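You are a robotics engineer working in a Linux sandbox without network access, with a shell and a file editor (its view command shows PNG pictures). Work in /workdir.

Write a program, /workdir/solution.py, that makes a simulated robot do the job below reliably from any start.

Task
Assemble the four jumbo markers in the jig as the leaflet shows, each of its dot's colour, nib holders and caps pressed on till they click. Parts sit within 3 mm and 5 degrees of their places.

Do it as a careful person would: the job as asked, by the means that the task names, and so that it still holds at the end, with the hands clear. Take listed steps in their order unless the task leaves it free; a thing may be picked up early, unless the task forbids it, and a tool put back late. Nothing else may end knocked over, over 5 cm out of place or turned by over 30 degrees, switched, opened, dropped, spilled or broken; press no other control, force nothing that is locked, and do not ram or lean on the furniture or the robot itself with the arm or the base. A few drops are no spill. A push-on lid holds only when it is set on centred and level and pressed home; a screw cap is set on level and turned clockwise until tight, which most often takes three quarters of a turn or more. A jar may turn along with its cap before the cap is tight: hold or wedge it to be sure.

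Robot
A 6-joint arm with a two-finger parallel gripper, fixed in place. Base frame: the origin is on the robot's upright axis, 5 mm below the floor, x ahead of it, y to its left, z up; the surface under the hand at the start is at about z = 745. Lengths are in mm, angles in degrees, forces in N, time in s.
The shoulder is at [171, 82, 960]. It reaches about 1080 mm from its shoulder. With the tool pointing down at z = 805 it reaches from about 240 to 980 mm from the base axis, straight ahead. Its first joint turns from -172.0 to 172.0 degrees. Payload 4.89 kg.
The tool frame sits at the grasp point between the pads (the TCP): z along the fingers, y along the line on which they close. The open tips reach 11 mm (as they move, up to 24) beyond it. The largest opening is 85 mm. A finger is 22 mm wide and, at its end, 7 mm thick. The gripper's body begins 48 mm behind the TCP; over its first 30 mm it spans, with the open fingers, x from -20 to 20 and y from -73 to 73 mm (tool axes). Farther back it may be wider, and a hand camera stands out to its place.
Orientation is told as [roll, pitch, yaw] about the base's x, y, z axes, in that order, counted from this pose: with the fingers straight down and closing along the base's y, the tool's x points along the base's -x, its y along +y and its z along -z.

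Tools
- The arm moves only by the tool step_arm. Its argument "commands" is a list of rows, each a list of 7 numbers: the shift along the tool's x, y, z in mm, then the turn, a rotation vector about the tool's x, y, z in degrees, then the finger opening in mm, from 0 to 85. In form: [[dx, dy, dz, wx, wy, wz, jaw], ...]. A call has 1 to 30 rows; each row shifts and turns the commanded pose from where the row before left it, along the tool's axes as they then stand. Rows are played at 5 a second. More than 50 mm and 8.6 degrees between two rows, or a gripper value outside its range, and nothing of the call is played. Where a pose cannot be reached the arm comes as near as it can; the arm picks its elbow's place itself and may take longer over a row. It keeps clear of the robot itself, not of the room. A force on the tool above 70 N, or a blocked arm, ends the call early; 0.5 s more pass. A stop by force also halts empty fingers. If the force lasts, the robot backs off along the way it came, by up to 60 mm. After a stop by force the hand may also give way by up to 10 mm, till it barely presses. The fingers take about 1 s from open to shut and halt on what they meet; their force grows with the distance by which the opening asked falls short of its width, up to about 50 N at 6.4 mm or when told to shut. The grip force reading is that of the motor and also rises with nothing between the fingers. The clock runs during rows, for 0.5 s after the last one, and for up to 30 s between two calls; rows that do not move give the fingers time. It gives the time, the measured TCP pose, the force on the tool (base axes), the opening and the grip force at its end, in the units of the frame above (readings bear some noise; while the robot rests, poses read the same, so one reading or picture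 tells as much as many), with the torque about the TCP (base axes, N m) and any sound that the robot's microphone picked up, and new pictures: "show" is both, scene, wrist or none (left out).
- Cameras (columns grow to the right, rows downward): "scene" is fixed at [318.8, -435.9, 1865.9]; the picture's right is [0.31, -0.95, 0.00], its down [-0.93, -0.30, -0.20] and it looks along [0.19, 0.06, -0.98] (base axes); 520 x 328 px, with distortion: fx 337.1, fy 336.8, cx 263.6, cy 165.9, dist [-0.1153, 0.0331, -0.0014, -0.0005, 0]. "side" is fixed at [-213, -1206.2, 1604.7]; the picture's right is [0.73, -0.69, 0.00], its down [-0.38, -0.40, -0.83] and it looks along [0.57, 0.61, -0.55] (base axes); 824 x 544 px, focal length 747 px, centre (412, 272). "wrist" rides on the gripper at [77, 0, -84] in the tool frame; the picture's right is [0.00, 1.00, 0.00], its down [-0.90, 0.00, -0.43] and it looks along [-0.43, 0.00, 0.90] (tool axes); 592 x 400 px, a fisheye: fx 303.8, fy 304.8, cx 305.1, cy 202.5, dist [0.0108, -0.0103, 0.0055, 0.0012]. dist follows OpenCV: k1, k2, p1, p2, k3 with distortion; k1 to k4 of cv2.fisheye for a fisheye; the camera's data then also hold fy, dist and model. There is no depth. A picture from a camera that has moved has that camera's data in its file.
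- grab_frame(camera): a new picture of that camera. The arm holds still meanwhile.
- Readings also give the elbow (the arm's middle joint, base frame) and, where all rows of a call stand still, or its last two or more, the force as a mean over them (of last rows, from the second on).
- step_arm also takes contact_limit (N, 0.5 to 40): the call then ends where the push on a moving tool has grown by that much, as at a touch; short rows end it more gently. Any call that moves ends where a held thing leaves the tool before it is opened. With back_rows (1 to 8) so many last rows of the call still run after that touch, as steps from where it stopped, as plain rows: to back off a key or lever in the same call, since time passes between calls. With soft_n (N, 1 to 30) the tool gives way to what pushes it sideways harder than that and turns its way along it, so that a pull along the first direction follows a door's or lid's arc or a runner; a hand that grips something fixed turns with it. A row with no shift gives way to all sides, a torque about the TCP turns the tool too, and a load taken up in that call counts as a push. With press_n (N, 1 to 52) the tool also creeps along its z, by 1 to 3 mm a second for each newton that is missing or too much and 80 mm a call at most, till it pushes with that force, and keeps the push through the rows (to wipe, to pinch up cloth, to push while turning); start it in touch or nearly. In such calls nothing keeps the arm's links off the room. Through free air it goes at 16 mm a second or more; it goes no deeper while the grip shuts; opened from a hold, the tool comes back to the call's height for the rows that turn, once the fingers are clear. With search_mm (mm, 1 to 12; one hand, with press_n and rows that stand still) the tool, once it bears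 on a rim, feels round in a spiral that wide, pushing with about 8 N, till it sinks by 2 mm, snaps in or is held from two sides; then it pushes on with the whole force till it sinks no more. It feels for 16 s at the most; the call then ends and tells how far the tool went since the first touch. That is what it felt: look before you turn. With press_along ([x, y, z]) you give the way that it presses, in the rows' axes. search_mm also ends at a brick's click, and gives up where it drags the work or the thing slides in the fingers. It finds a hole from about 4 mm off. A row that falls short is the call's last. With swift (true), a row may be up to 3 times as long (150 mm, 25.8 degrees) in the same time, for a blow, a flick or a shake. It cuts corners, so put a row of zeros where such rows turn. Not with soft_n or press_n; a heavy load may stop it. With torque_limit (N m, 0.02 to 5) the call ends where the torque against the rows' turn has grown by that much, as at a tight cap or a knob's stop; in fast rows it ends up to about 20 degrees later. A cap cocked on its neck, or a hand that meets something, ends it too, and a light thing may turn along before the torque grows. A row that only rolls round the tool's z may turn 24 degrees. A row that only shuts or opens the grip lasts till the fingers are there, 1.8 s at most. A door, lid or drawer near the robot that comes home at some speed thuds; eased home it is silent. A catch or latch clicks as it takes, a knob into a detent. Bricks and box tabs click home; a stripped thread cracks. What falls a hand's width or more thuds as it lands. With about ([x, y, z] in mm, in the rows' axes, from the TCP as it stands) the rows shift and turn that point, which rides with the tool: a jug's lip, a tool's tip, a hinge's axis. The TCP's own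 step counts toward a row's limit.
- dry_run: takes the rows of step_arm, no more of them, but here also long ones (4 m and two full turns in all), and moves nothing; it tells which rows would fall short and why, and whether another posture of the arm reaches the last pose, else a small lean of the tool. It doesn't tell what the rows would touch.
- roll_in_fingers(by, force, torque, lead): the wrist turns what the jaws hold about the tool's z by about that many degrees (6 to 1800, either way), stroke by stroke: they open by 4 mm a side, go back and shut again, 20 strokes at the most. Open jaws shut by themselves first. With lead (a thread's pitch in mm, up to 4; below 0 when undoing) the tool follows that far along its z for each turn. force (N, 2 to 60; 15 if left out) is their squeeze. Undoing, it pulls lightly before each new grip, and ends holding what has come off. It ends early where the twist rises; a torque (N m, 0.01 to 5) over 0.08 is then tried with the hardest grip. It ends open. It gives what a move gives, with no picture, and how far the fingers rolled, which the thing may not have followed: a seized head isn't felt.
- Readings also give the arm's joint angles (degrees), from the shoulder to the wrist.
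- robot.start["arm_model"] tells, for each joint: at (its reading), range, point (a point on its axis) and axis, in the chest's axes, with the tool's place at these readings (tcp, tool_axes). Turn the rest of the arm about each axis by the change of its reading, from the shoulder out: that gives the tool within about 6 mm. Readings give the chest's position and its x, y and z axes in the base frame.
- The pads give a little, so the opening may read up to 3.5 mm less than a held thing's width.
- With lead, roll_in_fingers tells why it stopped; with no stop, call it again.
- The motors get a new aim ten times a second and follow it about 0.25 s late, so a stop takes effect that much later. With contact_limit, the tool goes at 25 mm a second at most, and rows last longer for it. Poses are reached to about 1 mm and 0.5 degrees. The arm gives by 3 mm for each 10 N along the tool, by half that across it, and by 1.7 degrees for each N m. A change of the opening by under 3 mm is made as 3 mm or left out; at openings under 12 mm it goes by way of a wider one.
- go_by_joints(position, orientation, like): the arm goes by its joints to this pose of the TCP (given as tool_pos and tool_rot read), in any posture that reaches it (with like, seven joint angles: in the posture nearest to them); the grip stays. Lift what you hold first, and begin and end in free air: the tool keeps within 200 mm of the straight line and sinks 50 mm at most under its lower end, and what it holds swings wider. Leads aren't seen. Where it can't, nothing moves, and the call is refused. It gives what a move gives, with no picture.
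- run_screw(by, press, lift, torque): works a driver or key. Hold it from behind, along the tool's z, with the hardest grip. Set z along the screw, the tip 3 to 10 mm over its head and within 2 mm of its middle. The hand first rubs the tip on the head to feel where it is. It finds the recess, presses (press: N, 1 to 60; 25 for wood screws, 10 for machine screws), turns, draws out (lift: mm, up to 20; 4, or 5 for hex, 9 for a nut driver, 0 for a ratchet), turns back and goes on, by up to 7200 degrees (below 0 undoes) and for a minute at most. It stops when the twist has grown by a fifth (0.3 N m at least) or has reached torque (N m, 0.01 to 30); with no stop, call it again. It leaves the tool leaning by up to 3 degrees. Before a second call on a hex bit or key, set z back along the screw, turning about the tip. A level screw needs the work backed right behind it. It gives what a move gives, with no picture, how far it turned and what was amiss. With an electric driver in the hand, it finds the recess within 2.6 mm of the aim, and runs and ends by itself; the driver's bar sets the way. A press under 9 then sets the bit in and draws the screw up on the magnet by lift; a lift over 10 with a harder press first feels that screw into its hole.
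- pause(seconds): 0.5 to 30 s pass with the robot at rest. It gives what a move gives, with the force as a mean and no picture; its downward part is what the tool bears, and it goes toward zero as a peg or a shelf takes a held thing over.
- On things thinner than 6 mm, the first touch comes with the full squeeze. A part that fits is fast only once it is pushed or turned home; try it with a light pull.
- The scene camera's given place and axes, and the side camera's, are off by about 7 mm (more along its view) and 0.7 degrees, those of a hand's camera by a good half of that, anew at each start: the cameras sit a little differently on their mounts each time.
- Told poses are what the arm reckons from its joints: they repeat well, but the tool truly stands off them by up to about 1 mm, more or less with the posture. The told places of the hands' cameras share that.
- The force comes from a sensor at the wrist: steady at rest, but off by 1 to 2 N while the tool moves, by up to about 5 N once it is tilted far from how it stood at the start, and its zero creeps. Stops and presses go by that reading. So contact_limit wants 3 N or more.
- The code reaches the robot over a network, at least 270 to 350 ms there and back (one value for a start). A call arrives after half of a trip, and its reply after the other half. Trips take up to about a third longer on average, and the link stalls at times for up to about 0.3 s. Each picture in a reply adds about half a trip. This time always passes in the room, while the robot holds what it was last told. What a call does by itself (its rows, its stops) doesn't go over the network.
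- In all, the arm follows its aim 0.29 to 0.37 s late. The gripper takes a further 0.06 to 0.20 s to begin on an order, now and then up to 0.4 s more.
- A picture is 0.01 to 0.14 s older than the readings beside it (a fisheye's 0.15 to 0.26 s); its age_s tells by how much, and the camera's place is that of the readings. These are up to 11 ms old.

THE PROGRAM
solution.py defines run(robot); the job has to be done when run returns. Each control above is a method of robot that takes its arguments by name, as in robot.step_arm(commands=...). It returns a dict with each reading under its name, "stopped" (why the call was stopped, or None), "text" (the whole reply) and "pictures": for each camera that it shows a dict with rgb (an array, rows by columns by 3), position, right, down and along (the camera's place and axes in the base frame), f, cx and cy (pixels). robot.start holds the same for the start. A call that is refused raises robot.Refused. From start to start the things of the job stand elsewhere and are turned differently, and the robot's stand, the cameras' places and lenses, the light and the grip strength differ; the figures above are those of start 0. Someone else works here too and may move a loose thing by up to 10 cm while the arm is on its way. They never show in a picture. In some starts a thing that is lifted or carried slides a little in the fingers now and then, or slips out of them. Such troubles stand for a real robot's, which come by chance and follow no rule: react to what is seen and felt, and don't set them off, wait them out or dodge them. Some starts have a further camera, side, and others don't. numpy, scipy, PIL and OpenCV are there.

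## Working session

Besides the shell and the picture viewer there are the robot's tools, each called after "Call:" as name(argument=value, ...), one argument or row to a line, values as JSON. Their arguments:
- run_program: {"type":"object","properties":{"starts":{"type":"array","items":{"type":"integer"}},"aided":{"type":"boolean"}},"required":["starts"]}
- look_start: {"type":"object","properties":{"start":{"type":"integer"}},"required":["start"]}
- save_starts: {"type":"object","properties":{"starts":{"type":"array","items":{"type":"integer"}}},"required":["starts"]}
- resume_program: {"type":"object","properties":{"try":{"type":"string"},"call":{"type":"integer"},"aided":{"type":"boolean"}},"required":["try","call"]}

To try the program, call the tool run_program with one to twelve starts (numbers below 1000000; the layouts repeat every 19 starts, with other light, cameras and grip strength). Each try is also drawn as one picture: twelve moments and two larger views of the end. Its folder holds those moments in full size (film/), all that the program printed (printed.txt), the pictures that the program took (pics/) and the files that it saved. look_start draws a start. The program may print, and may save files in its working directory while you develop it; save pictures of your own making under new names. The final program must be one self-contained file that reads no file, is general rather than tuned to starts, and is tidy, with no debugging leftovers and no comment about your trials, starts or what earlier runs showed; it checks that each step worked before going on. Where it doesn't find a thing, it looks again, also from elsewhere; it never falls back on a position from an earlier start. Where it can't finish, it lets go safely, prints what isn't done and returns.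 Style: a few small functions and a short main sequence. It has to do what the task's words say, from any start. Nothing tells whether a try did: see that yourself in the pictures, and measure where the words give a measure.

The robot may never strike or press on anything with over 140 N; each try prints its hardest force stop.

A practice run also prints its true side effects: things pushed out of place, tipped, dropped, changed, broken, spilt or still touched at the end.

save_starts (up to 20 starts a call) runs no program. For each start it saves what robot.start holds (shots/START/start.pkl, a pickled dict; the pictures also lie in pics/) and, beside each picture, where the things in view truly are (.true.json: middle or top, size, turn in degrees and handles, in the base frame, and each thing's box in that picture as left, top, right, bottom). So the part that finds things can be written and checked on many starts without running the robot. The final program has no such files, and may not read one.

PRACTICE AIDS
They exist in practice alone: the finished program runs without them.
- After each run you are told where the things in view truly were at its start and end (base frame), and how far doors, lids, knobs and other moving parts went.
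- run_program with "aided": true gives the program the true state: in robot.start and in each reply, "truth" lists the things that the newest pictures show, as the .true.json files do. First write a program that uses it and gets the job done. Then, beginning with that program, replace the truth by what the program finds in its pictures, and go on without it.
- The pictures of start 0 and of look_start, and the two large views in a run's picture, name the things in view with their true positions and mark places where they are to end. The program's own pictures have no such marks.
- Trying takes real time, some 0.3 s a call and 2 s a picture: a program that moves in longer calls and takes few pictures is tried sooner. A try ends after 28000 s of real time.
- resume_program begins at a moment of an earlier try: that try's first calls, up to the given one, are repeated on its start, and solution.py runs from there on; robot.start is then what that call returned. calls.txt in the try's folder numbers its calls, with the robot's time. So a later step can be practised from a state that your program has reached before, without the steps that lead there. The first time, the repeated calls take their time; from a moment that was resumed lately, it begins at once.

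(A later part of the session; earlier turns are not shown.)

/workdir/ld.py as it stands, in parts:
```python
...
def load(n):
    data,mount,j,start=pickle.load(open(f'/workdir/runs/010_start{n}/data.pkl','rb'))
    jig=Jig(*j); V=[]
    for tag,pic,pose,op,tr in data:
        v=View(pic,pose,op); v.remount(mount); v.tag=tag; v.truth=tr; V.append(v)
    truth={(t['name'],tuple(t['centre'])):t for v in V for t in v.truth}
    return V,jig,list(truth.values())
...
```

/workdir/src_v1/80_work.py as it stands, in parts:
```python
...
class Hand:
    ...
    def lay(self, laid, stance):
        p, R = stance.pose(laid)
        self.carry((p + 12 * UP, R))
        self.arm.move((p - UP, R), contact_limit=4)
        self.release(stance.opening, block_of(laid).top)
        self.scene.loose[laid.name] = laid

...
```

```bash
cd /workdir && cat ld.py d1.py d2.py e3.py exphead.py expbody.py lg.sh mont.py; ls runs runs/012* | head -80
```

```text
from solution import *
import pickle
def load(n):
    data,mount,j,start=pickle.load(open(f'/workdir/runs/010_start{n}/data.pkl','rb'))
    jig=Jig(*j); V=[]
    for tag,pic,pose,op,tr in data:
        v=View(pic,pose,op); v.remount(mount); v.tag=tag; v.truth=tr; V.append(v)
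    truth={(t['name'],tuple(t['centre'])):t for v in V for t in v.truth}
    return V,jig,list(truth.values())
def loadrun(d,pick=lambda k:True):
    K,mount,j=pickle.load(open(f'/workdir/runs/{d}/data.pkl','rb')); V=[]
    for k in K:
        if pick(k):
            v=View(dict(k['pic'],rgb=cv2.imdecode(k['pic']['rgb'],1)),k['pose'],k['op'],mount); v.k=k; v.tag=k['tag']; V.append(v)
    return V,Jig(*j)
def truth_parts(sc,truth):
    """loose parts by truth, axis from tilt only for upright; colours unknown"""
    return truth
from ld import *
import sys,time
NM={'barrel':'barrel','core':'ink core','holder':'nib holder','cap':'cap'}
def first_scene(d):
    K=pickle.load(open(f'/workdir/runs/{d}/data.pkl','rb'))[0]
    last=0
    for k in K:
        if k['tag'] in('find_jig','calibrate','survey'): last=k['n']
        else: break
    V,jig=loadrun(d,lambda k:k['n']<=last and k['tag']!='find_jig')
    T={tuple(t['centre']):t for v in V for t in v.k['truth'] if t['name'].split()[-1] in NM}
    return V,jig,list(T.values())
def report(sc,T):
    out=[]; used=set()
    for p in sc.loose.values():
        m=p.at(p.kind.length/2); t=min((t for t in T if NM[t['name'].split()[-1]]==p.kind.name),key=lambda t:np.linalg.norm(t['centre']-m)); e=np.linalg.norm(t['centre']-m)
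        tilt=angle_between(p.axis,UP)
        if e<15: used.add(tuple(t['centre']))
        if e>2.8 or (abs(tilt-t['tilt'])>8) or p.match<0.42: out.append('%s m%.2f e%.1f tilt %.0f/%d'%(p.name,p.match,e,tilt,t['tilt']))
    out+=['MISS %s %s tilt %d'%(t['name'],t['centre'],t['tilt']) for t in T if tuple(t['centre']) not in used]
    return out
if __name__=='__main__':
  for d in sys.argv[1:]:
    V,jig,T=first_scene(d); sc=Scene(jig); t=time.time()
    sc.tall+=find_leaflet(V,jig); sc.detect(V,jig.middle,WHOLE_TABLE)
    print(d,'%.0fs'%(time.time()-t),len(T),report(sc,T))
from d1 import *
from mont import mont
def crop(v,c,size,im,out=130):
    px=v.pixels(c); w=int(304*size/np.linalg.norm(c-v.eye))
    return cv2.resize(cv2.getRectSubPix(im,(w,w),tuple(px)),(out,out),interpolation=cv2.INTER_CUBIC)
ims=[]
for d,c,col,ki in (('012_start3',[686,352,761],'green',0),('012_start9',[279,-630,761],'black',3)):
    V,jig,T=first_scene(d); sc=Scene(jig); sc.tall+=find_leaflet(V,jig); c=np.array(c,float)
    N=sorted([v for v in V if v.shows(c[None])[0]],key=lambda v:np.linalg.norm(v.eye-c))[:5]
    for v in N: ims+= [crop(v,c,130,v.picture['rgb']),crop(v,c,130,(np.dstack([v.maps[col],v.maps['white'],v.maps['white']]).clip(0,1)*255).astype(np.uint8))]
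    ims+=[ims[0]*0]*(10-2*len(N))
    S=sc.spots(V,jig.middle,WHOLE_TABLE)[col]; print(len(S),np.linalg.norm((S-c)[:,:2],axis=1).round())
    s=S[np.argmin(np.linalg.norm((S-c)[:,:2],axis=1))]
    for k in sc.kinds: print([(k.name,round(o,2),p.at(k.length/2).round(),p.axis.round(1)) for o,p in sc.candidates(k,col,s,V)])
mont(ims,10)
from solution import *
import pickle,sys,time
LAY=pickle.load(open('lay.pk','rb'))
def scene_of(n,leaf=(215,0)):
    mid,yaw,s,T=LAY[n]; table=np.median([t['foot_top_z'][0] for t in T if t['name'][0]=='j'])
    jig=Jig(np.r_[mid[:2],table+37*s],yaw,s,('green','red','blue','black')); sc=Scene(jig)
    K=dict(zip('minj',sc.kinds)); cnt=dict.fromkeys('minj',0)
    for t in T:
        c=t['name'][0]; k=K[c]; tilt=t['tilt'] if 10<t['tilt']<80 else 90*round(t['tilt']/90)
        a=turn(t['yaw']*UP)@turn([0,tilt,0])@UP; foot=np.array(t['centre'])-k.length/2*a
        if tilt in(0,90): foot[2]=table+(k.radius if tilt else 5*(c=='i'))
        p=Part(k,COLOURS[cnt[c]],foot,a,sunk=17*(c=='i')); cnt[c]+=1; sc.loose[p.name]=p
    sc.add_rack()
    far=max(((p.heart-jig.middle)@jig.axes)[0] for p in sc.loose.values() if abs(((p.heart-jig.middle)@jig.axes)[1])<260)
    edge=jig.middle+jig.axes@[max(leaf[0],far+45),leaf[1],0]; d=135
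    sc.tall+=[Block(edge+heading(yaw)*(d/2-3),yaw,(d/2,235),table+145,slope=2.14),Block(edge+heading(yaw)*(d+77),yaw,(80,235),table+290)]
    return sc
def slant(g): return round(angle_between(g.axes[:,2],-UP)) if abs(g.axes[1,2])<.5 else 'END'

def make_room(sc,p):
    o=''
    for _ in range(3):
        st=staging_plan(sc,p)
        if st:
            o+='S%s(%.0f)>'%(slant(st[0].grasp),st[0].cost); find_way(sc,st[0].pose(p),st[1].pose(st[2]),np.r_[hand_spheres(st[0].grasp.width),st[0].grasp.spheres(p.kind)],p)
            sc.loose[p.name]=st[2]; return o
        r=rolling_plan(sc,p)
        if not r: return o+'NONE'
        o+='R%.0f'%(np.linalg.norm(r[1])/2); p=sc.loose[p.name]=replace(p,foot=p.foot+r[1]/2)
    return o
if __name__=='__main__':
  for n in map(int,sys.argv[1:]):
    sc=scene_of(n); o='%2d '%n; t0=time.time(); cur=(520*heading(0)+1000*UP,pointing(0))
    for k in sc.kinds:
        if k in sc.kinds[:2]:
          for p in list(sc.loose.values()):
            if p.kind in sc.kinds[2:] and not direct_plan(sc.foreseen(p.kind),p): o+='['+p.kind.name[0]+make_room(sc,p)+']'
        o+='| '
        for c in COLOURS:
            p=sc.loose[f'{c} {k.name}']; plan=direct_plan(sc,p); seat=sc.seated(k,c)
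            try:
              if not plan:
                o+=make_room(sc,p); p=sc.loose[p.name]; plan=direct_plan(sc,p)
              if plan:
                o+='%s(%.0f) '%(slant(plan[0].grasp),plan[0].cost+plan[1].cost)
                find_way(sc,cur,plan[0].pose(p),hand_spheres(plan[0].opening))
                cur=plan[1].pose(seat)
                find_way(sc,plan[0].pose(p),cur,np.r_[hand_spheres(plan[0].grasp.width),plan[0].grasp.spheres(k)],p)
            except Trouble as e: o+='NOWAY '
            del sc.loose[p.name]; sc.built[p.name]=seat
    print(o,'%.0fs'%(time.time()-t0),flush=True)

import sys, pickle
def tr(arm, rep_truth, xy):
    return [(t['name'].split()[-1], t['centre'], t['tilt']) for t in rep_truth if np.hypot(t['centre'][0]-xy[0], t['centre'][1]-xy[1]) < 20 and 'core' not in t['name']]
class Spy:
    def __init__(s, robot): s.r=robot; s.start=robot.start; s.Refused=robot.Refused; s.xy=(0,0)
    def __getattr__(s, name):
        def call(**k):
            if 'press_n' in k or 'contact_limit' in k: k['show']='wrist'
            rep=getattr(s.r,name)(**k)
            o={a:b for a,b in k.items() if a not in('commands','press_along','show')}
            s.rep=rep
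            if not QUIET and (rep['pictures'] or rep.get('heard')):
                print('t%.0f'%rep['clock'],o,'pos',rep['tool_pos'],'F',rep['wrist_force'],'T',rep['wrist_torque'],'op',rep['opening'],(rep['stopped'] or '')[:14],rep.get('heard',''),tr(None,rep.get('truth',[]),s.xy))
            return rep
        return call
QUIET=False
def run(robot):
    import re
    sys.stdout=open('log.txt','w',buffering=1)
    spy=Spy(robot); arm=Arm(spy)
    def fk(j1,j2,j4):
        a,b=np.radians([j2,j2+j4]); w=SHOULDER+heading(j1)*(425*np.sin(a)+392*np.sin(b)+100)+heading(j1+90)*134+UP*(425*np.cos(a)+392*np.cos(b))
        return w-242*UP,pointing(j1)
    arm.move(fk(-90,15,95)); arm.settle()
    for j2 in range(-5,76,5):
        line=[]
        for fore in (85,100,115,130,145):
            if not 16<fore-j2<150: line.append('   -'); continue
            js=np.arange(-92,-150,-2); path=[fk(-90,j2,fore-j2)]+[fk(j,j2,fore-j2) for j in js]
            rows=[[*(R0.T @ (p1 - p0)), *turn_of(R0.T @ R1), 85] for (p0, R0), (p1, R1) in zip([arm.aim] + path, path)]
            t=robot.dry_run(commands=np.array(rows).tolist())['text']
            line.append('%4d'%np.r_[-90,js][int(re.findall(r'\d+',t)[0])-1] if 'short:' in t else 'free')
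        print(j2,*line)
#!/bin/bash
# lg.sh run start [from] [n]
grep -v "$HIDE" runs/$1_start$2/log.txt | sed "s/stopped in row.*/STOP/; s/'contact_limit'/cl/; s/'press_n'/pn/; s/'search_mm'/srch/" | cut -c1-${W:-170}
import sys,cv2,numpy as np
def mont(ims,cols,out='/workdir/v/a.png',scale=1,bgr=False):
    ims=[cv2.resize(i,None,fx=scale,fy=scale,interpolation=cv2.INTER_CUBIC) if scale!=1 else i for i in ims]
    h=max(i.shape[0] for i in ims);w=max(i.shape[1] for i in ims)
    ims=[cv2.copyMakeBorder(i,0,h-i.shape[0],0,w-i.shape[1],0) for i in ims]
    while len(ims)%cols: ims.append(ims[0]*0)
    m=np.vstack([np.hstack(ims[k:k+cols]) for k in range(0,len(ims),cols)])
    cv2.imwrite(out,m if bgr else m[...,::-1])
if __name__=='__main__':
    mont([cv2.imread(f) for f in sys.argv[3:]],int(sys.argv[1]),scale=float(sys.argv[2]),bgr=True)
runs:
003_start15
004_start0
005_start0
006_start0
007_start0
008_start0
009_start5
010_start11
010_start15
010_start19
010_start33
011_start0
012_start1
012_start15
012_start2
012_start3
012_start4
012_start6
012_start7
012_start9
013_start7
014_start3
015_start7
016_start3
017_start7
018_start3
019_start9
020_start9
021_start9
022_start17
022_start9

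runs/012_start1:
calls.txt
data.pkl
film
film.png
log.txt
pics
printed.txt
solution.py

runs/012_start15:
calls.txt
data.pkl
film
film.png
log.txt
pics
printed.txt
solution.py

runs/012_start2:
calls.txt
data.pkl
film
film.png
log.txt
pics
printed.txt
solution.py

runs/012_start3:
calls.txt
data.pkl
film
film.png
log.txt
pics
printed.txt
solution.py

runs/012_start4:
calls.txt
data.pkl
film
film.png
log.txt
pics
```

View /workdir/start0/pics/000_side.png

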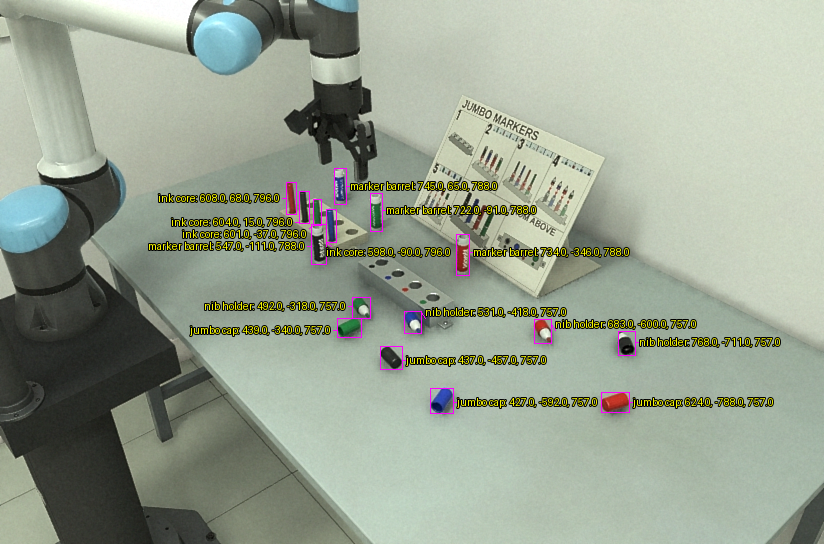

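```bash
cd /workdir && for d in 014_start3 018_start3 017_start7; do echo == $d; sed -n '/^def run(robot):/,$p' runs/$d/solution.py | tail -n 45 | awk '/^def run/{c++} c>=1' | tail -40; done; cut -c1-200 runs/018_start3/log.txt | head -70
```

```text
== 014_start3
def run(robot):
    sys.stdout=open('log.txt','w',buffering=1)
    spy=Spy(robot); arm=Arm(spy); arm.jaw=0
    best=None
    for n in (3,7,9,15,1,4):
        j=Jig(*pickle.load(open(f'/workdir/runs/012_start{n}/data.pkl','rb'))[2])
        for c in COLOURS:
            d=np.linalg.norm((j.hole(c)-arm.pose[0])[:2])
            if best is None or abs(d-15)<best[0]: best=(abs(d-15),n,j,c)
    _,n,j,c=best; print(n,c,j); scene=Scene(j); seated=scene.seated(scene.kinds[2],c); spy.xy=seated.foot[:2]
    print('seated middle',seated.at(seated.kind.length/2),'shoulder',seated.at(seated.kind.body[1]))
    arm.settle(show='wrist')
    arm.shift(-25*UP,contact_limit=7)
    arm.press(12,6); arm.press(2,4)
    arm.grip(45); arm.settle(show='wrist')
    arm.shift(70*UP)
    R=pointing(j.yaw+90); sh=seated.at(seated.kind.body[1]); op=2*seated.kind.white[0][2]+1.5
    arm.jaw=op
    arm.move((sh+UP*(24+60),R)); arm.move((sh+UP*(24+14),R)); arm.settle(show='wrist')
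    arm.shift(-20*UP,contact_limit=5)
    for f in (15,25,35,45,52):
        arm.press(f,8)
        if 'snap' in arm.sounds: break
    arm.press(2,5); arm.grip(40); arm.shift(40*UP); arm.settle(show='wrist')
== 018_start3
def run(robot):
    global QUIET
    QUIET=True
    sys.stdout=open('log.txt','w',buffering=1)
    spy=Spy(robot); arm=Arm(spy); arm.jaw=0
    arm.settle(show='wrist'); p,R=arm.pose
    import glob
    best=None
    for n in (3,7,9,4):
        for k in pickle.load(open(f'/workdir/runs/012_start{n}/data.pkl','rb'))[0]:
            if k['held'] and 'nib' in k['held'][0]:
                d=np.linalg.norm(k['pose'][0]-p-7*UP)
                if best is None or d<best[0]: best=(d,k['held'])
    foot=best[1][1]; print(best[0],best[1][0])
    def state():
        T=tr(None,spy.rep['truth'],p[:2]+(R@foot)[:2]); b=[t for t in T if t[0]=='barrel'][0]; h=[t for t in T if t[0]=='holder'][0]
        return 'z%.1f d%s bz%.0f tilt %d,%d %s'%(arm.pose[0][2],(np.array(b[1])-h[1]).astype(int).tolist(),b[1][2],b[2],h[2],arm.sounds)
    def wrench(): return np.r_[spy.rep['wrist_force'],np.array(spy.rep['wrist_torque'])*1000]
    for r,a in [(0,0)]+[(1.5,a) for a in range(0,360,60)]+[(2.7,a) for a in range(30,360,60)]+[(4,a) for a in range(0,360,90)]:
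        arm.move((p+r*heading(a),R)); arm.wait(3); w0=wrench()
        arm.shift(-25*UP,contact_limit=4); s1=state()
        arm.press(9,6); w=wrench()-w0; s2=state()
        F,T=w[:3],w[3:]; f=arm.pose[1]@foot; T=T-np.cross(f,F); c=np.array([-T[1],T[0]])/F[2]
        print(r,a,'|',s1,'|',s2,'F',F.round(1),'contact',c.round(1))
        arm.move((np.r_[arm.pose[0][:2],p[2]],R),step=4)
        if 'snap' in arm.sounds: break
== 017_start7
def run(robot):
    global QUIET
    QUIET=True
    sys.stdout=open('log.txt','w',buffering=1)
    spy=Spy(robot); arm=Arm(spy); arm.jaw=0
    arm.settle(show='wrist'); p,R=arm.pose
    import glob
    best=None
    for n in (3,7,9,4):
        for k in pickle.load(open(f'/workdir/runs/012_start{n}/data.pkl','rb'))[0]:
            if k['held'] and 'nib' in k['held'][0]:
                d=np.linalg.norm(k['pose'][0]-p-7*UP)
                if best is None or d<best[0]: best=(d,k['held'])
    foot=best[1][1]; print(best[0],best[1][0])
    def state():
        T=tr(None,spy.rep['truth'],p[:2]+(R@foot)[:2]); b=[t for t in T if t[0]=='barrel'][0]; h=[t for t in T if t[0]=='holder'][0]
        return 'z%.1f d%s bz%.0f tilt %d,%d %s'%(arm.pose[0][2],(np.array(b[1])-h[1]).astype(int).tolist(),b[1][2],b[2],h[2],arm.sounds)
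    def wrench(): return np.r_[spy.rep['wrist_force'],np.array(spy.rep['wrist_torque'])*1000]
    for r,a in [(0,0)]+[(1.5,a) for a in range(0,360,60)]+[(2.7,a) for a in range(30,360,60)]+[(4,a) for a in range(0,360,90)]:
        arm.move((p+r*heading(a),R)); arm.wait(3); w0=wrench()
        arm.shift(-25*UP,contact_limit=4); s1=state()
        arm.press(9,6); w=wrench()-w0; s2=state()
        F,T=w[:3],w[3:]; f=arm.pose[1]@foot; T=T-np.cross(f,F); c=np.array([-T[1],T[0]])/F[2]
        print(r,a,'|',s1,'|',s2,'F',F.round(1),'contact',c.round(1))
        arm.move((np.r_[arm.pose[0][:2],p[2]],R),step=4)
        if 'snap' in arm.sounds: break
1.9131126469708915 green nib holder
0 0 | z858.5 d[1, 0, -70] bz799 tilt 0,0  | z856.6 d[1, 0, -69] bz798 tilt 0,1  F [ 0.   0.2 13.3] contact [-1.7 -0.5]
1.5 0 | z858.6 d[-1, 0, -71] bz798 tilt 0,1  | z857.2 d[-1, 0, -69] bz798 tilt 0,1  F [-0.5  0.2 11.5] contact [-0.4  1.5]
1.5 60 | z859.6 d[-1, -2, -71] bz799 tilt 0,1  | z859.1 d[-1, -2, -71] bz798 tilt 0,1  F [-0.5 -0.6 12.1] contact [ -4.5 -13. ]
1.5 120 | z859.5 d[1, -2, -71] bz799 tilt 0,1  | z859.1 d[1, -2, -71] bz798 tilt 0,0  F [ 0.7  0.5 12.8] contact [ 5. -9.]
1.5 180 | z859.9 d[2, 0, -72] bz798 tilt 0,1  | z859.1 d[2, 0, -71] bz798 tilt 0,0  F [ 0.6  0.6 12.2] contact [10.2 -7.3]
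1.5 240 | z858.7 d[0, 0, -70] bz799 tilt 0,1  | z857.1 d[0, 1, -69] bz798 tilt 1,1  F [ 0.4  0.6 10.6] contact [ 5.1 -4.9]
1.5 300 | z858.7 d[0, 1, -70] bz799 tilt 0,1  | z856.4 d[0, 1, -69] bz798 tilt 0,0  F [ 0.3  0.1 11.9] contact [2.1 1.7]
2.7 30 | z859.6 d[-2, -1, -71] bz799 tilt 0,1  | z859.1 d[-3, -1, -71] bz798 tilt 0,0  F [ 0.1 -0.6 11.8] contact [-11.8  -6.5]
2.7 90 | z863.6 d[0, -3, -75] bz799 tilt 0,1  | z859.0 d[1, -3, -72] bz798 tilt 0,0  F [-0.3 -2.2 11.9] contact [  3.8 -10.1]
2.7 150 | z860.3 d[3, -2, -72] bz799 tilt 0,1  | z859.4 d[3, -2, -72] bz798 tilt 0,0  F [ 0.1 -0.6 11.8] contact [13.5 -8.4]
2.7 210 | z859.8 d[3, 1, -71] bz799 tilt 0,1  | z859.2 d[2, 1, -72] bz798 tilt 0,0  F [ 0.9  0.1 12.1] contact [ 2.6 -1.6]
2.7 270 | z859.8 d[-1, 2, -71] bz799 tilt 0,1  | z859.4 d[0, 2, -72] bz798 tilt 0,1  F [ 1.6  1.2 12.6] contact [-6.2 12. ]
2.7 330 | z859.4 d[-2, 2, -71] bz799 tilt 0,0  | z858.9 d[-2, 1, -71] bz798 tilt 0,0  F [-0.5  0.  10.8] contact [-8.8  7.3]
4 0 | z859.7 d[-4, 0, -71] bz799 tilt 0,1  | z858.9 d[-3, 0, -71] bz798 tilt 0,1  F [-0.1 -0.1 10.1] contact [-15.    0.9]
4 90 | z864.0 d[0, -4, -75] bz799 tilt 0,1  | z863.4 d[0, -5, -76] bz798 tilt 0,1  F [-0.9 -1.1 13. ] contact [ -2.5 -13.3]
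4 180 | z870.5 d[4, 0, -82] bz799 tilt 0,1  | z869.3 d[4, 0, -82] bz798 tilt 0,0  F [ 0.1 -1.1 13.5] contact [12. -2.]
4 270 | z863.9 d[0, 4, -75] bz799 tilt 0,2  | z863.2 d[1, 4, -76] bz798 tilt 1,1  F [ 0.9  0.7 11.4] contact [-1.5 11. ]
```

```bash
cd /workdir && HIDE='XXX' ./lg.sh 012 1 | head -150 | cut -c1-160; tail -3 runs/012_start1/log.txt
```

```text
#41 t84 Jig(middle=array([392.11991364, 502.54757578, 774.07360648]), yaw=np.float64(45.21513517456706), scale=np.float64(1.0304882737707157), order=('green', '
 matches {'green cap': 0.97, 'green ink core': 0.82, 'green nib holder': 0.71, 'green barrel': 0.65, 'black cap': 0.84, 'black ink core': 0.76, 'black nib holde
  #45 inspect black cap m0.90 at [600.7 225.7 747.3] ax [ 0.98  0.2  -0.  ] err [ 0.3  0.3 -0.3] tilt 90 yaw 11.0 2 [0.92, 0.25]
  #49 inspect black nib holder m0.83 at [524.8 428.  747.9] ax [-0.91 -0.42  0.  ] err [-0.8 -0.   0.1] tilt 90 yaw -155.0 2 
  #49 take black nib holder slant 90 w 51.5 open 65.5 cost 39
   hover 1 black nib holder m0.06 at [522.7 437.3 747.9] ax [-0.98  0.18  0.  ] err [ 75.3 -41.3   0.1] tilt 90 yaw -144.0
the black nib holder isn't where it was
   FORGET black nib holder
  #58 inspect red nib holder m0.95 at [471.3 610.6 747.9] ax [-0.72 -0.7   0.  ] err [-1.3 -0.6  0.1] tilt 90 yaw -136.0 2 
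  #58 take red nib holder slant 90 w 51.5 open 65.5 cost 28
   hover 1 red nib holder m0.89 at [471.5 612.1 747.9] ax [-0.72 -0.69  0.  ] err [-1.5 -2.1  0.1] tilt 90 yaw -136.0
   hover 3 red nib holder m0.85 at [471.1 610.9 747.9] ax [-0.72 -0.69  0.  ] err [-1.1 -0.9  0.1] tilt 90 yaw -136.0
    #63 t155 1 {cl: 8} pos [471.4, 611.0, 758.5] F [-0.3, -0.3, -0.4] op 66.4   
   held 51.1
  #65 lay red nib holder [293. 431. 748.]
    #67 t166 1 {cl: 4} pos [302.2, 443.1, 758.9] F [-1.2, -0.1, 2.1] op 50.8   
  #69 SEARCH black nib holder
  #80 inspect red nib holder m0.86 at [300.1 443.9 747.9] ax [0.56 0.83 0.  ] err [-0.1  0.1  0.1] tilt 90 yaw 145.0 2 
#80 t195 FIT green barrel
  #84 inspect green barrel m0.63 at [365.4 690.4 779.2] ax [0. 0. 1.] err [-0.4 -0.4 -1.2] tilt 0 yaw 145.0 2 
  #84 take green barrel slant 0 w 24.7 open 38.7 cost 0
   hover 1 green barrel m0.45 at [366.2 690.3 779.2] ax [0. 0. 1.] err [-1.2 -0.3 -1.2] tilt 0 yaw 145.0
   hover 3 green barrel m0.56 at [365.9 690.2 779.2] ax [0. 0. 1.] err [-0.9 -0.2 -1.2] tilt 0 yaw 145.0
    #89 t220 2 {cl: 8} pos [366.3, 689.5, 798.8] F [-1.2, 0.3, 0.5] op 38.3   
   held 24.5
  #91 insert green barrel [466.6 463.5 805.1]
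   #93 in hand: green barrel m0.56 at [466.3 462.9 830.1] ax [0. 0. 1.] err [-0.3  0.1 -1.1] tilt 0 yaw 125.0 op 24.5
    #95 t231 1 {cl: 7} pos [466.6, 463.4, 805.1] F [-1.7, -0.8, -0.1] op 24.5   
  done green barrel m0.00 at [466.6 463.5 785.3] ax [0. 0. 1.] err [-0.6  0.5 -1.3] tilt 0 yaw 124.0
#98 t236 FIT red barrel
  #103 inspect red barrel m0.71 at [ 51.6 895.2 779.2] ax [ 0. -0.  1.] err [ 0.4 -0.2 -1.2] tilt 0 yaw -46.0 2 
  #103 take red barrel slant 0 w 24.7 open 38.7 cost 0
   hover 1 red barrel m0.85 at [ 52.2 895.6 779.2] ax [ 0. -0.  1.] err [-0.2 -0.6 -1.2] tilt 0 yaw -46.0
   hover 3 red barrel m0.74 at [ 52.  895.2 779.2] ax [ 0. -0.  1.] err [ 0.  -0.2 -1.2] tilt 0 yaw -46.0
    #108 t263 2 {cl: 8} pos [51.7, 894.9, 798.7] F [-0.5, 0.3, -0.4] op 39.2   
   held 23.9
  #110 insert red barrel [428.6 501.2 805.1]
   #112 in hand: red barrel m0.74 at [427.7 500.1 830.5] ax [-0.01  0.    1.  ] err [-0.7 -0.1 -0.5] tilt 0 yaw -36.0 op 23.9
    #114 t277 1 {cl: 7} pos [428.6, 501.2, 805.0] F [-0.8, 0.1, 0.2] op 23.9   
  done red barrel m0.00 at [428.6 501.2 785.3] ax [0. 0. 1.] err [-0.6 -0.2 -1.3] tilt 0 yaw -35.0
#117 t281 FIT blue barrel
  #122 inspect blue barrel m0.71 at [457.4 689.4 779.2] ax [ 0. -0.  1.] err [-0.4 -0.4 -1.2] tilt 0 yaw 53.0 2 
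  #122 take blue barrel slant 0 w 24.7 open 38.7 cost 0
   hover 1 blue barrel m0.64 at [457.7 689.5 779.2] ax [-0. -0.  1.] err [-0.7 -0.5 -1.2] tilt 0 yaw 53.0
   hover 3 blue barrel m0.68 at [457.5 689.4 779.2] ax [ 0. -0.  1.] err [-0.5 -0.4 -1.2] tilt 0 yaw 53.0
    #127 t305 2 {cl: 8} pos [457.3, 688.9, 810.1] F [-0.8, 0.1, -0.2] op 38.3   
   held 24.5
  #129 insert blue barrel [390.5 539.  816.2]
   #131 in hand: blue barrel m0.68 at [390.  538.1 829.1] ax [-0.  0.  1.] err [-1.   0.9 -0.1] tilt 0 yaw 84.0 op 24.5
    #133 t314 1 {cl: 7} pos [391.0, 538.7, 845.4] F [0.3, -1.9, -1.4] op 24.5 STOP
    #134 t316 1 {cl: 7} pos [390.9, 538.9, 845.9] F [-0.9, 0.2, -0.6] op 24.5 STOP
    #135 t320 5 {pn: 10, srch: 5} pos [391.1, 538.7, 815.4] F [-0.6, 0.3, 0.0] op 24.5 STOP
  done blue barrel m0.00 at [390.5 539.  785.3] ax [0. 0. 1.] err [-0.5 -1.  -1.3] tilt 0 yaw 83.0
#138 t324 FIT black barrel
  #143 inspect black barrel m0.45 at [178.1 641.  779.2] ax [-0. -0.  1.] err [-1.1 -0.  -1.2] tilt 0 yaw -144.0 2 
  #143 take black barrel slant 0 w 24.7 open 38.7 cost 0
   hover 1 black barrel m0.51 at [178.  642.1 779.2] ax [-0. -0.  1.] err [-1.  -1.1 -1.2] tilt 0 yaw -144.0
   hover 3 black barrel m0.44 at [177.9 641.6 779.2] ax [-0. -0.  1.] err [-0.9 -0.6 -1.2] tilt 0 yaw -144.0
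    #148 t346 2 {cl: 8} pos [177.7, 641.4, 809.9] F [-0.8, -0.2, 0.1] op 38.3   
   held 24.5
  #150 insert black barrel [352.5 576.7 816.2]
   #152 in hand: black barrel m0.44 at [352.7 576.5 829.8] ax [0.   0.01 1.  ] err [-0.7 -0.5 -0.8] tilt 1 yaw -124.0 op 24.5
    #154 t357 1 {cl: 7} pos [352.6, 576.5, 815.8] F [-0.1, -0.2, -0.1] op 24.5   
  done black barrel m0.00 at [352.5 576.7 785.3] ax [0. 0. 1.] err [-0.5 -0.7 -1.3] tilt 0 yaw -124.0
  #162 inspect black cap m0.89 at [600.3 225.6 747.3] ax [0.98 0.2  0.  ] err [ 0.7  0.4 -0.3] tilt 90 yaw 11.0 2 [0.93, 0.22]
#162 t374 FIT blue ink core
  #166 inspect blue ink core m0.92 at [232.6 675.  787.3] ax [ 0. -0.  1.] err [-0.6 -0.  -1.3] tilt 0 yaw -45.0 2 
  #166 take blue ink core slant 0 w 14.4 open 28.4 cost 0
   hover 1 blue ink core m0.89 at [232.5 674.5 787.3] ax [ 0. -0.  1.] err [-0.5  0.5 -1.3] tilt 0 yaw -45.0
   hover 3 blue ink core m0.90 at [232.6 674.9 787.3] ax [ 0. -0.  1.] err [-0.6  0.1 -1.3] tilt 0 yaw -45.0
    #171 t402 1 {cl: 8} pos [234.0, 674.4, 844.0] F [-0.4, 0.6, -0.4] op 28.1   
   held 14.8
  #173 insert blue ink core [390.5 539.  847.9]
   #175 in hand: blue ink core m0.90 at [391.7 539.2 888.3] ax [-0.01  0.    1.  ] err [-0.7  0.8 -1.3] tilt 1 yaw -65.0 op 14.8
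    #177 t412 2 {cl: 7} pos [390.8, 538.8, 930.3] F [-0.6, -0.3, 0.8] op 14.8 STOP
    #178 t414 2 {cl: 7} pos [390.7, 538.9, 930.3] F [-0.9, 0.0, 0.8] op 14.8 STOP
    #179 t427 5 {pn: 10, srch: 5} pos [391.9, 535.7, 851.6] F [-0.6, 0.0, 2.9] op 14.8   [1.1, -3.5, -78.8]
  done blue ink core m0.00 at [390.5 539.  792. ] ax [0. 0. 1.] err [ 0.5  0.  -1. ] tilt 0 yaw -71.0
#182 t431 FIT red ink core
  #187 inspect red ink core m0.88 at [118.8 787.8 787.3] ax [0. 0. 1.] err [ 0.2  0.2 -1.3] tilt 0 yaw -45.0 2 
  #187 take red ink core slant 0 w 14.4 open 28.4 cost 0
   hover 1 red ink core m0.81 at [119.2 787.  787.3] ax [0. 0. 1.] err [-0.2  1.  -1.3] tilt 0 yaw -45.0
   hover 3 red ink core m0.84 at [118.9 787.7 787.3] ax [0. 0. 1.] err [ 0.1  0.3 -1.3] tilt 0 yaw -45.0
    #192 t454 1 {cl: 8} pos [118.8, 787.6, 842.3] F [-0.8, -0.4, 0.4] op 28.1   
   held 14.4
  #194 insert red ink core [428.6 501.2 847.9]
   #196 in hand: red ink core m0.84 at [427.9 499.9 886.8] ax [-0.    0.01  1.  ] err [0.1 0.1 0.2] tilt 0 yaw -74.0 op 14.4
    #198 t466 2 {cl: 7} pos [429.9, 502.1, 928.6] F [0.3, 0.7, 0.5] op 14.4 STOP
    #199 t470 2 {cl: 7} pos [428.2, 501.4, 854.4] F [-1.1, 0.5, -0.3] op 14.4   
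  done red ink core m0.00 at [428.6 501.2 792. ] ax [0. 0. 1.] err [-0.6 -0.2 -1. ] tilt 0 yaw -74.0
#202 t474 FIT black ink core
  #207 inspect black ink core m0.58 at [156.3 750.5 787.3] ax [0. 0. 1.] err [ 0.7 -0.5 -1.3] tilt 0 yaw -45.0 2 
  #207 take black ink core slant 0 w 14.4 open 28.4 cost 0
   hover 1 black ink core m0.59 at [157.4 748.9 787.3] ax [0. 0. 1.] err [-0.4  1.1 -1.3] tilt 0 yaw -45.0
   hover 3 black ink core m0.55 at [156.6 749.7 787.3] ax [0. 0. 1.] err [ 0.4  0.3 -1.3] tilt 0 yaw -45.0
    #212 t497 1 {cl: 8} pos [156.5, 749.0, 842.7] F [-0.7, 0.4, -0.6] op 28.8   
   held 14.4
  #214 insert black ink core [352.5 576.7 847.9]
   #216 in hand: black ink core m0.55 at [353.2 577.1 887. ] ax [-0.  0.  1.] err [ 0.8  0.9 -0. ] tilt 0 yaw -65.0 op 14.4
    #218 t511 2 {cl: 7} pos [352.3, 576.4, 854.5] F [-0.9, 0.5, -0.3] op 14.4   
  done black ink core m0.00 at [352.5 576.7 792. ] ax [0. 0. 1.] err [-0.5 -0.7 -1. ] tilt 0 yaw -73.0
#221 t515 FIT green ink core
  #226 inspect green ink core m0.81 at [194.7 712.5 787.3] ax [ 0. -0.  1.] err [-0.7  0.5 -1.3] tilt 0 yaw -45.0 2 
  #226 take green ink core slant 0 w 14.4 open 28.4 cost 0
   hover 1 green ink core m0.68 at [194.9 712.2 787.3] ax [ 0. -0.  1.] err [-0.9  0.8 -1.3] tilt 0 yaw -45.0
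   hover 3 green ink core m0.76 at [194.8 712.4 787.3] ax [ 0. -0.  1.] err [-0.8  0.6 -1.3] tilt 0 yaw -45.0
    #231 t536 1 {cl: 8} pos [195.2, 713.3, 843.2] F [-1.1, -0.3, -0.4] op 28.1   
   held 14.4
  #233 insert green ink core [466.6 463.5 847.9]
   #235 in hand: green ink core m0.76 at [467.2 464.7 886.5] ax [ 0. -0.  1.] err [-0.2  0.3 -0.5] tilt 1 yaw -75.0 op 14.4
    #237 t550 2 {cl: 7} pos [466.8, 463.7, 854.7] F [-0.8, 0.2, -0.5] op 14.4   
  done green ink core m0.00 at [466.6 463.5 792. ] ax [0. 0. 1.] err [-0.6 -0.5 -1. ] tilt 0 yaw -75.0
#240 t554 FIT red nib holder
  #245 inspect red nib holder m0.86 at [299.8 443.9 747.9] ax [0.56 0.83 0.  ] err [0.2 0.1 0.1] tilt 90 yaw 145.0 2 
  #245 take red nib holder slant 60 w 23.9 open 37.9 cost 3
   hover 1 None
   hover 3 red nib holder m0.86 at [299.8 443.9 747.9] ax [0.56 0.83 0.  ] err [0.2 0.1 0.1] tilt 90 yaw 145.0
    #250 t575 1 {cl: 8} pos [294.4, 436.8, 763.9] F [-2.1, 0.5, -0.6] op 38.0   
   held 23.9
  #252 insert red nib holder [417.9 488.6 835.1]
   #254 in hand: red nib holder m0.86 at [428.9 501.9 875.2] ax [0. 0. 1.] err [0.1 0.1 0.8] tilt 0 yaw -144.0 op 23.9
    #256 t588 1 {cl: 7} pos [418.2, 489.3, 838.8] F [0.8, 0.4, 1.5] op 23.9 STOP
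    #257 t591 8 {pn: 20} pos [417.9, 488.4, 837.5] F [-0.1, 0.6, 19.6] op 23.9   
    #258 t593 8 {pn: 36} pos [417.7, 487.7, 835.8] F [-0.7, 0.6, 35.7] op 23.9   
    #259 t596 8 {pn: 52} pos [416.9, 488.0, 834.6] F [-0.3, 1.1, 50.1] op 23.9   
    #260 t598 5 {pn: 2} pos [418.2, 489.4, 835.7] F [1.4, 1.3, 3.6] op 23.9   
the red nib holder didn't click
#264 t604 FIT blue nib holder
  #269 inspect blue nib holder m0.92 at [561.  560.6 747.9] ax [-0.26 -0.97  0.  ] err [-1.  -0.6  0.1] tilt 90 yaw -105.0 2 
  #269 take blue nib holder slant 66 w 23.9 open 37.9 cost 5
   hover 1 blue nib holder m0.90 at [560.3 560.2 747.9] ax [-0.26 -0.97  0.  ] err [-0.3 -0.2  0.1] tilt 90 yaw -105.0
   hover 3 blue nib holder m0.89 at [560.7 560.3 747.9] ax [-0.26 -0.97  0.  ] err [-0.7 -0.3  0.1] tilt 90 yaw -105.0
    #274 t628 1 {cl: 8} pos [562.2, 565.8, 764.5] F [0.3, 0.8, -0.4] op 37.6   
   held 24.8
  #276 insert blue nib holder [379.8 526.2 838. ]
   #279 in hand: blue nib holder m0.89 at [390.8 538.7 877.3] ax [0.01 0.   1.  ] err [ 0.2 -0.7 -0.3] tilt 1 yaw -130.0 op 24.8
    #281 t644 1 {cl: 7} pos [380.1, 526.3, 842.7] F [1.2, 0.7, 1.1] op 24.8 STOP
    #282 t646 8 {pn: 20} pos [379.6, 525.6, 836.7] F [0.7, 0.0, 20.0] op 24.8  snap 
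    #283 t648 5 {pn: 2} pos [380.4, 526.7, 837.6] F [0.7, 0.9, 2.1] op 24.8   
  done blue nib holder m0.00 at [390.5 539.  843.9] ax [0. 0. 1.] err [-0.5  0.  -0.9] tilt 0 yaw -130.0
#286 t653 FIT green nib holder
  #291 inspect green nib holder m0.80 at [599.1 396.  747.9] ax [-0.81 -0.59  0.  ] err [-1.1 -0.   0.1] tilt 90 yaw -144.0 2 
  #291 take green nib holder slant 66 w 23.9 open 37.9 cost 6
   hover 1 green nib holder m0.78 at [597.8 395.9 747.9] ax [-0.81 -0.59  0.  ] err [0.2 0.1 0.1] tilt 90 yaw -144.0
   hover 3 green nib holder m0.75 at [598.6 396.  747.9] ax [-0.81 -0.59  0.  ] err [-0.6 -0.   0.1] tilt 90 yaw -144.0
    #296 t677 1 {cl: 8} pos [602.8, 400.0, 764.2] F [-0.7, 0.2, 0.1] op 37.6   
   held 24.8
  #298 insert green nib holder [453.8 452.8 838. ]
   #300 in hand: green nib holder m0.75 at [466.9 464.7 876.3] ax [0. 0. 1.] err [-0.9 -0.7 -0.3] tilt 1 yaw -140.0 op 24.8
    #302 t692 1 {cl: 7} pos [453.5, 452.8, 842.2] F [1.6, 0.4, 0.1] op 24.8 STOP
    #447 t1020 5 {'press_n': 2} pos [379.3, 525.9, 866.4] F [1.1, 0.2, 3.8] op 23.6   
  done blue cap m0.00 at [390.5 539.  860.8] ax [0. 0. 1.] err [-0.5  0.  -1.8] tilt 0 yaw -74.0
END calls 452 pics 124 clock 1030.3 real 760 cpu 89
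```

```bash
cd /workdir && HIDE='    #\|hover\|in hand\|held' ./lg.sh 012 15 | cut -c1-150 | head -60
```

```text
#39 t72 Jig(middle=array([ 568.20303296, -264.61445461,  787.06579239]), yaw=np.float64(1.6708489289209643), scale=np.float64(1.0213105243582807), ord
 matches {'green ink core': 0.82, 'green cap': 0.8, 'green nib holder': 0.63, 'green barrel': 0.43, 'red ink core': 0.92, 'red cap': 0.98, 'red nib ho
  #43 inspect green nib holder m0.55 at [ 531.1 -280.4  761.1] ax [-0.66  0.75  0.  ] err [-1.1  1.4  0.9] tilt 90 yaw 132.0 2 
the green nib holder lies where it can't be gripped
  #48 inspect blue cap m0.89 at [ 761.3 -476.8  760.5] ax [-0.97  0.25 -0.  ] err [-0.3 -0.2  0.5] tilt 90 yaw 165.0 2 [None, 0.19]
#48 t112 FIT green barrel
  #52 inspect green barrel m0.44 at [603.5 191.2 792.2] ax [-0. -0.  1.] err [ 0.5  0.8 -0.2] tilt 0 yaw 107.0 2 
  #52 take green barrel slant 0 w 24.5 open 38.5 cost 0
  #59 insert green barrel [ 595.  -343.5  818.1]
  done green barrel m0.00 at [ 595.  -343.5  798.2] ax [0. 0. 1.] err [-0.  -0.5 -0.2] tilt 0 yaw 58.0
#68 t164 FIT black barrel
  #73 inspect black barrel m0.41 at [ 501.9 -148.3  792.2] ax [ 0. -0.  1.] err [ 0.1  0.3 -0.2] tilt 0 yaw 35.0 2 
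  #73 take black barrel slant 0 w 24.5 open 38.5 cost 0
  #80 insert black barrel [ 590.4 -184.3  818.1]
  done black barrel m0.00 at [ 590.4 -184.3  798.2] ax [0. 0. 1.] err [-0.4  0.3 -0.2] tilt 0 yaw -17.0
#89 t214 FIT red barrel
  #94 inspect red barrel m0.70 at [ 681.5 -189.5  792.2] ax [0. 0. 1.] err [ 0.5 -0.5 -0.2] tilt 0 yaw 73.0 2 
  #94 take red barrel slant 0 w 24.5 open 38.5 cost 0
  #101 insert red barrel [ 593.5 -290.4  829. ]
  done red barrel m0.00 at [ 593.5 -290.4  798.2] ax [0. 0. 1.] err [ 0.5 -0.6 -0.2] tilt 0 yaw 53.0
#108 t254 FIT blue barrel
  #113 inspect blue barrel m0.77 at [ 603.8 -113.2  780.4] ax [-0.04 -0.89  0.46] err [ 0.2  2.2 -1.4] tilt 64 yaw 60.0 2 
  #113 take blue barrel slant 52 w 24.5 open 38.5 cost 1
  #120 insert blue barrel [ 577.2 -237.4  822.1]
  done blue barrel m0.00 at [ 591.9 -237.4  798.2] ax [0. 0. 1.] err [ 0.1 -0.6 -0.2] tilt 0 yaw 167.0
  #132 inspect green nib holder m0.56 at [ 531.2 -280.4  761.1] ax [-0.66  0.75  0.  ] err [-1.2  1.4  0.9] tilt 90 yaw 132.0 2 
the green nib holder lies where it can't be gripped
  #137 inspect blue cap m0.89 at [ 761.4 -476.8  760.5] ax [-0.97  0.26  0.  ] err [-0.4 -0.2  0.5] tilt 90 yaw 165.0 2 [None, 0.19]
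#137 t320 FIT black ink core
  #141 inspect black ink core m0.64 at [568.2  76.5 800.2] ax [-0.  0.  1.] err [ 0.8  0.5 -0.2] tilt 0 yaw -88.0 2 
  #141 take black ink core slant 0 w 14.3 open 28.3 cost 0
  #148 insert black ink core [ 590.4 -184.3  860.5]
  done black ink core m0.00 at [ 590.4 -184.3  804.8] ax [0. 0. 1.] err [ 0.6 -0.7  0.2] tilt 0 yaw -124.0
#155 t361 FIT green ink core
  #160 inspect green ink core m0.85 at [569.7  23.7 800.2] ax [ 0. -0.  1.] err [ 0.3  0.3 -0.2] tilt 0 yaw -88.0 2 
  #160 take green ink core slant 0 w 14.3 open 28.3 cost 0
  #167 insert green ink core [ 595.  -343.5  860.5]
  done green ink core m0.00 at [ 595.  -343.5  804.8] ax [0. 0. 1.] err [-0.   0.5  0.2] tilt 0 yaw -115.0
#174 t402 FIT blue ink core
  #179 inspect blue ink core m0.91 at [571.3 -29.4 800.2] ax [-0.  0.  1.] err [ 0.7  0.4 -0.2] tilt 0 yaw -88.0 2 
  #179 take blue ink core slant 0 w 14.3 open 28.3 cost 0
  #186 insert blue ink core [ 591.9 -237.4  860.5]
  done blue ink core m0.00 at [ 591.9 -237.4  804.8] ax [0. 0. 1.] err [ 1.1 -0.6  0.2] tilt 0 yaw -108.0
#193 t441 FIT red ink core
  #198 inspect red ink core m0.91 at [566.7 130.2 800.2] ax [ 0. -0.  1.] err [ 0.3 -0.2 -0.2] tilt 0 yaw -88.0 2 
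  #198 take red ink core slant 0 w 14.3 open 28.3 cost 0
  #205 insert red ink core [ 593.5 -290.4  860.5]
  done red ink core m0.00 at [ 593.5 -290.4  804.8] ax [0. 0. 1.] err [ 0.5 -0.6  0.2] tilt 0 yaw -133.0
#212 t479 FIT red nib holder
  #217 inspect red nib holder m0.89 at [ 615.6 -704.4  761.1] ax [0.12 0.99 0.  ] err [0.4 0.4 0.9] tilt 90 yaw 83.0 2 
  #217 take red nib holder slant 66 w 23.7 open 37.7 cost 5
  #224 insert red nib holder [ 577.  -287.5  850.4]
the red nib holder didn't click
#236 t531 FIT blue nib holder
  #241 inspect blue nib holder m0.86 at [ 617.3 -611.5  761.1] ax [-1.    0.09  0.  ] err [-0.3 -0.5  0.9] tilt 90 yaw 175.0 2 
  #241 take blue nib holder slant 66 w 23.7 open 37.7 cost 5
  #248 insert blue nib holder [ 575.4 -234.4  850.4]
the blue nib holder didn't click
#261 t586 FIT black nib holder
  #266 inspect black nib holder m0.68 at [ 439.4 -375.8  761.1] ax [-0.88  0.47  0.  ] err [-1.4 -0.2  0.9] tilt 90 yaw 152.0 2 
```

```bash
cd /workdir && cat c1.py; python3 - <<'E'
import pickle,numpy as np
from src_v1 import *
E
python3 - <<'E'
import pickle,numpy as np
LAY=pickle.load(open('/workdir/lay.pk','rb'))
for n in range(19):
    if n not in LAY: continue
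    mid,yaw,s,T=LAY[n]; print(n,np.round(mid[:2]),round(yaw),round(s,3),round(np.hypot(*mid[:2])),len(T))
E
```

```text
from ld import *
from mont import mont
import re,sys
# crops of caps at inspect: both ends
ims=[]
def crop(v,c,size,im,out=110):
    px=v.pixels(c); w=int(304*size/np.linalg.norm(c-v.eye))
    return cv2.resize(cv2.getRectSubPix(im,(w,w),tuple(px)),(out,out),interpolation=cv2.INTER_CUBIC)
for n in (3,4,7,9,15,1):
    V,jig=loadrun(f'012_start{n}',lambda k:k['tag']=='inspect' and 'cap' in k['cur']); seen=set()
    L={int(m.group(1)):m for m in re.finditer(r'#(\d+) inspect (\w+) cap m\S+ at \[(.*?)\] ax \[(.*?)\].*?(\[[^\[]*\])\n',open(f'runs/012_start{n}/log.txt').read())}
    for a,b in zip(V,V[1:]):
        m=L.get(b.k['n'])
        if m and m.group(2) not in seen and b.k['n']-a.k['n']<4:
            seen.add(m.group(2)); c=np.array(m.group(3).split(),float)
            for v in (a,b):
                im=crop(v,c,62,v.picture['rgb']); im=(255*(im/255.)**0.7).astype(np.uint8); ims.append(im)
            cv2.putText(ims[-2],f'{n} {m.group(5)}',(1,10),0,0.35,(255,255,0))
print(V[0].k['truth'][0])
mont(ims,12)
0 [ 572. -325.] -4 1.015 658 16
1 [390. 501.] 45 1.024 635 16
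2 [615.  40.] -5 1.042 617 16
3 [ 625. -134.] 4 1.06 639 16
4 [ 544. -330.] -4 1.002 636 16
5 [ 555. -321.] -5 1.023 641 16
6 [ 716. -251.] -43 1.079 758 16
7 [ 623. -185.] -2 1.045 650 16
8 [ 668. -240.] -5 1.011 709 16
9 [ 355. -582.] -39 1.039 682 16
10 [ 654. -145.] 3 1.001 670 16
11 [ 603. -334.] -44 1.074 690 16
12 [ 610. -184.] -1 1.026 637 16
13 [608. 312.] 52 1.041 683 16
14 [ 637. -226.] -4 1.003 676 16
15 [ 568. -265.] 2 1.02 627 16
16 [635. -57.] 7 1.001 637 16
17 [ 298. -624.] -52 1.027 692 16
18 [ 542. -189.] -2 1.046 574 16
```

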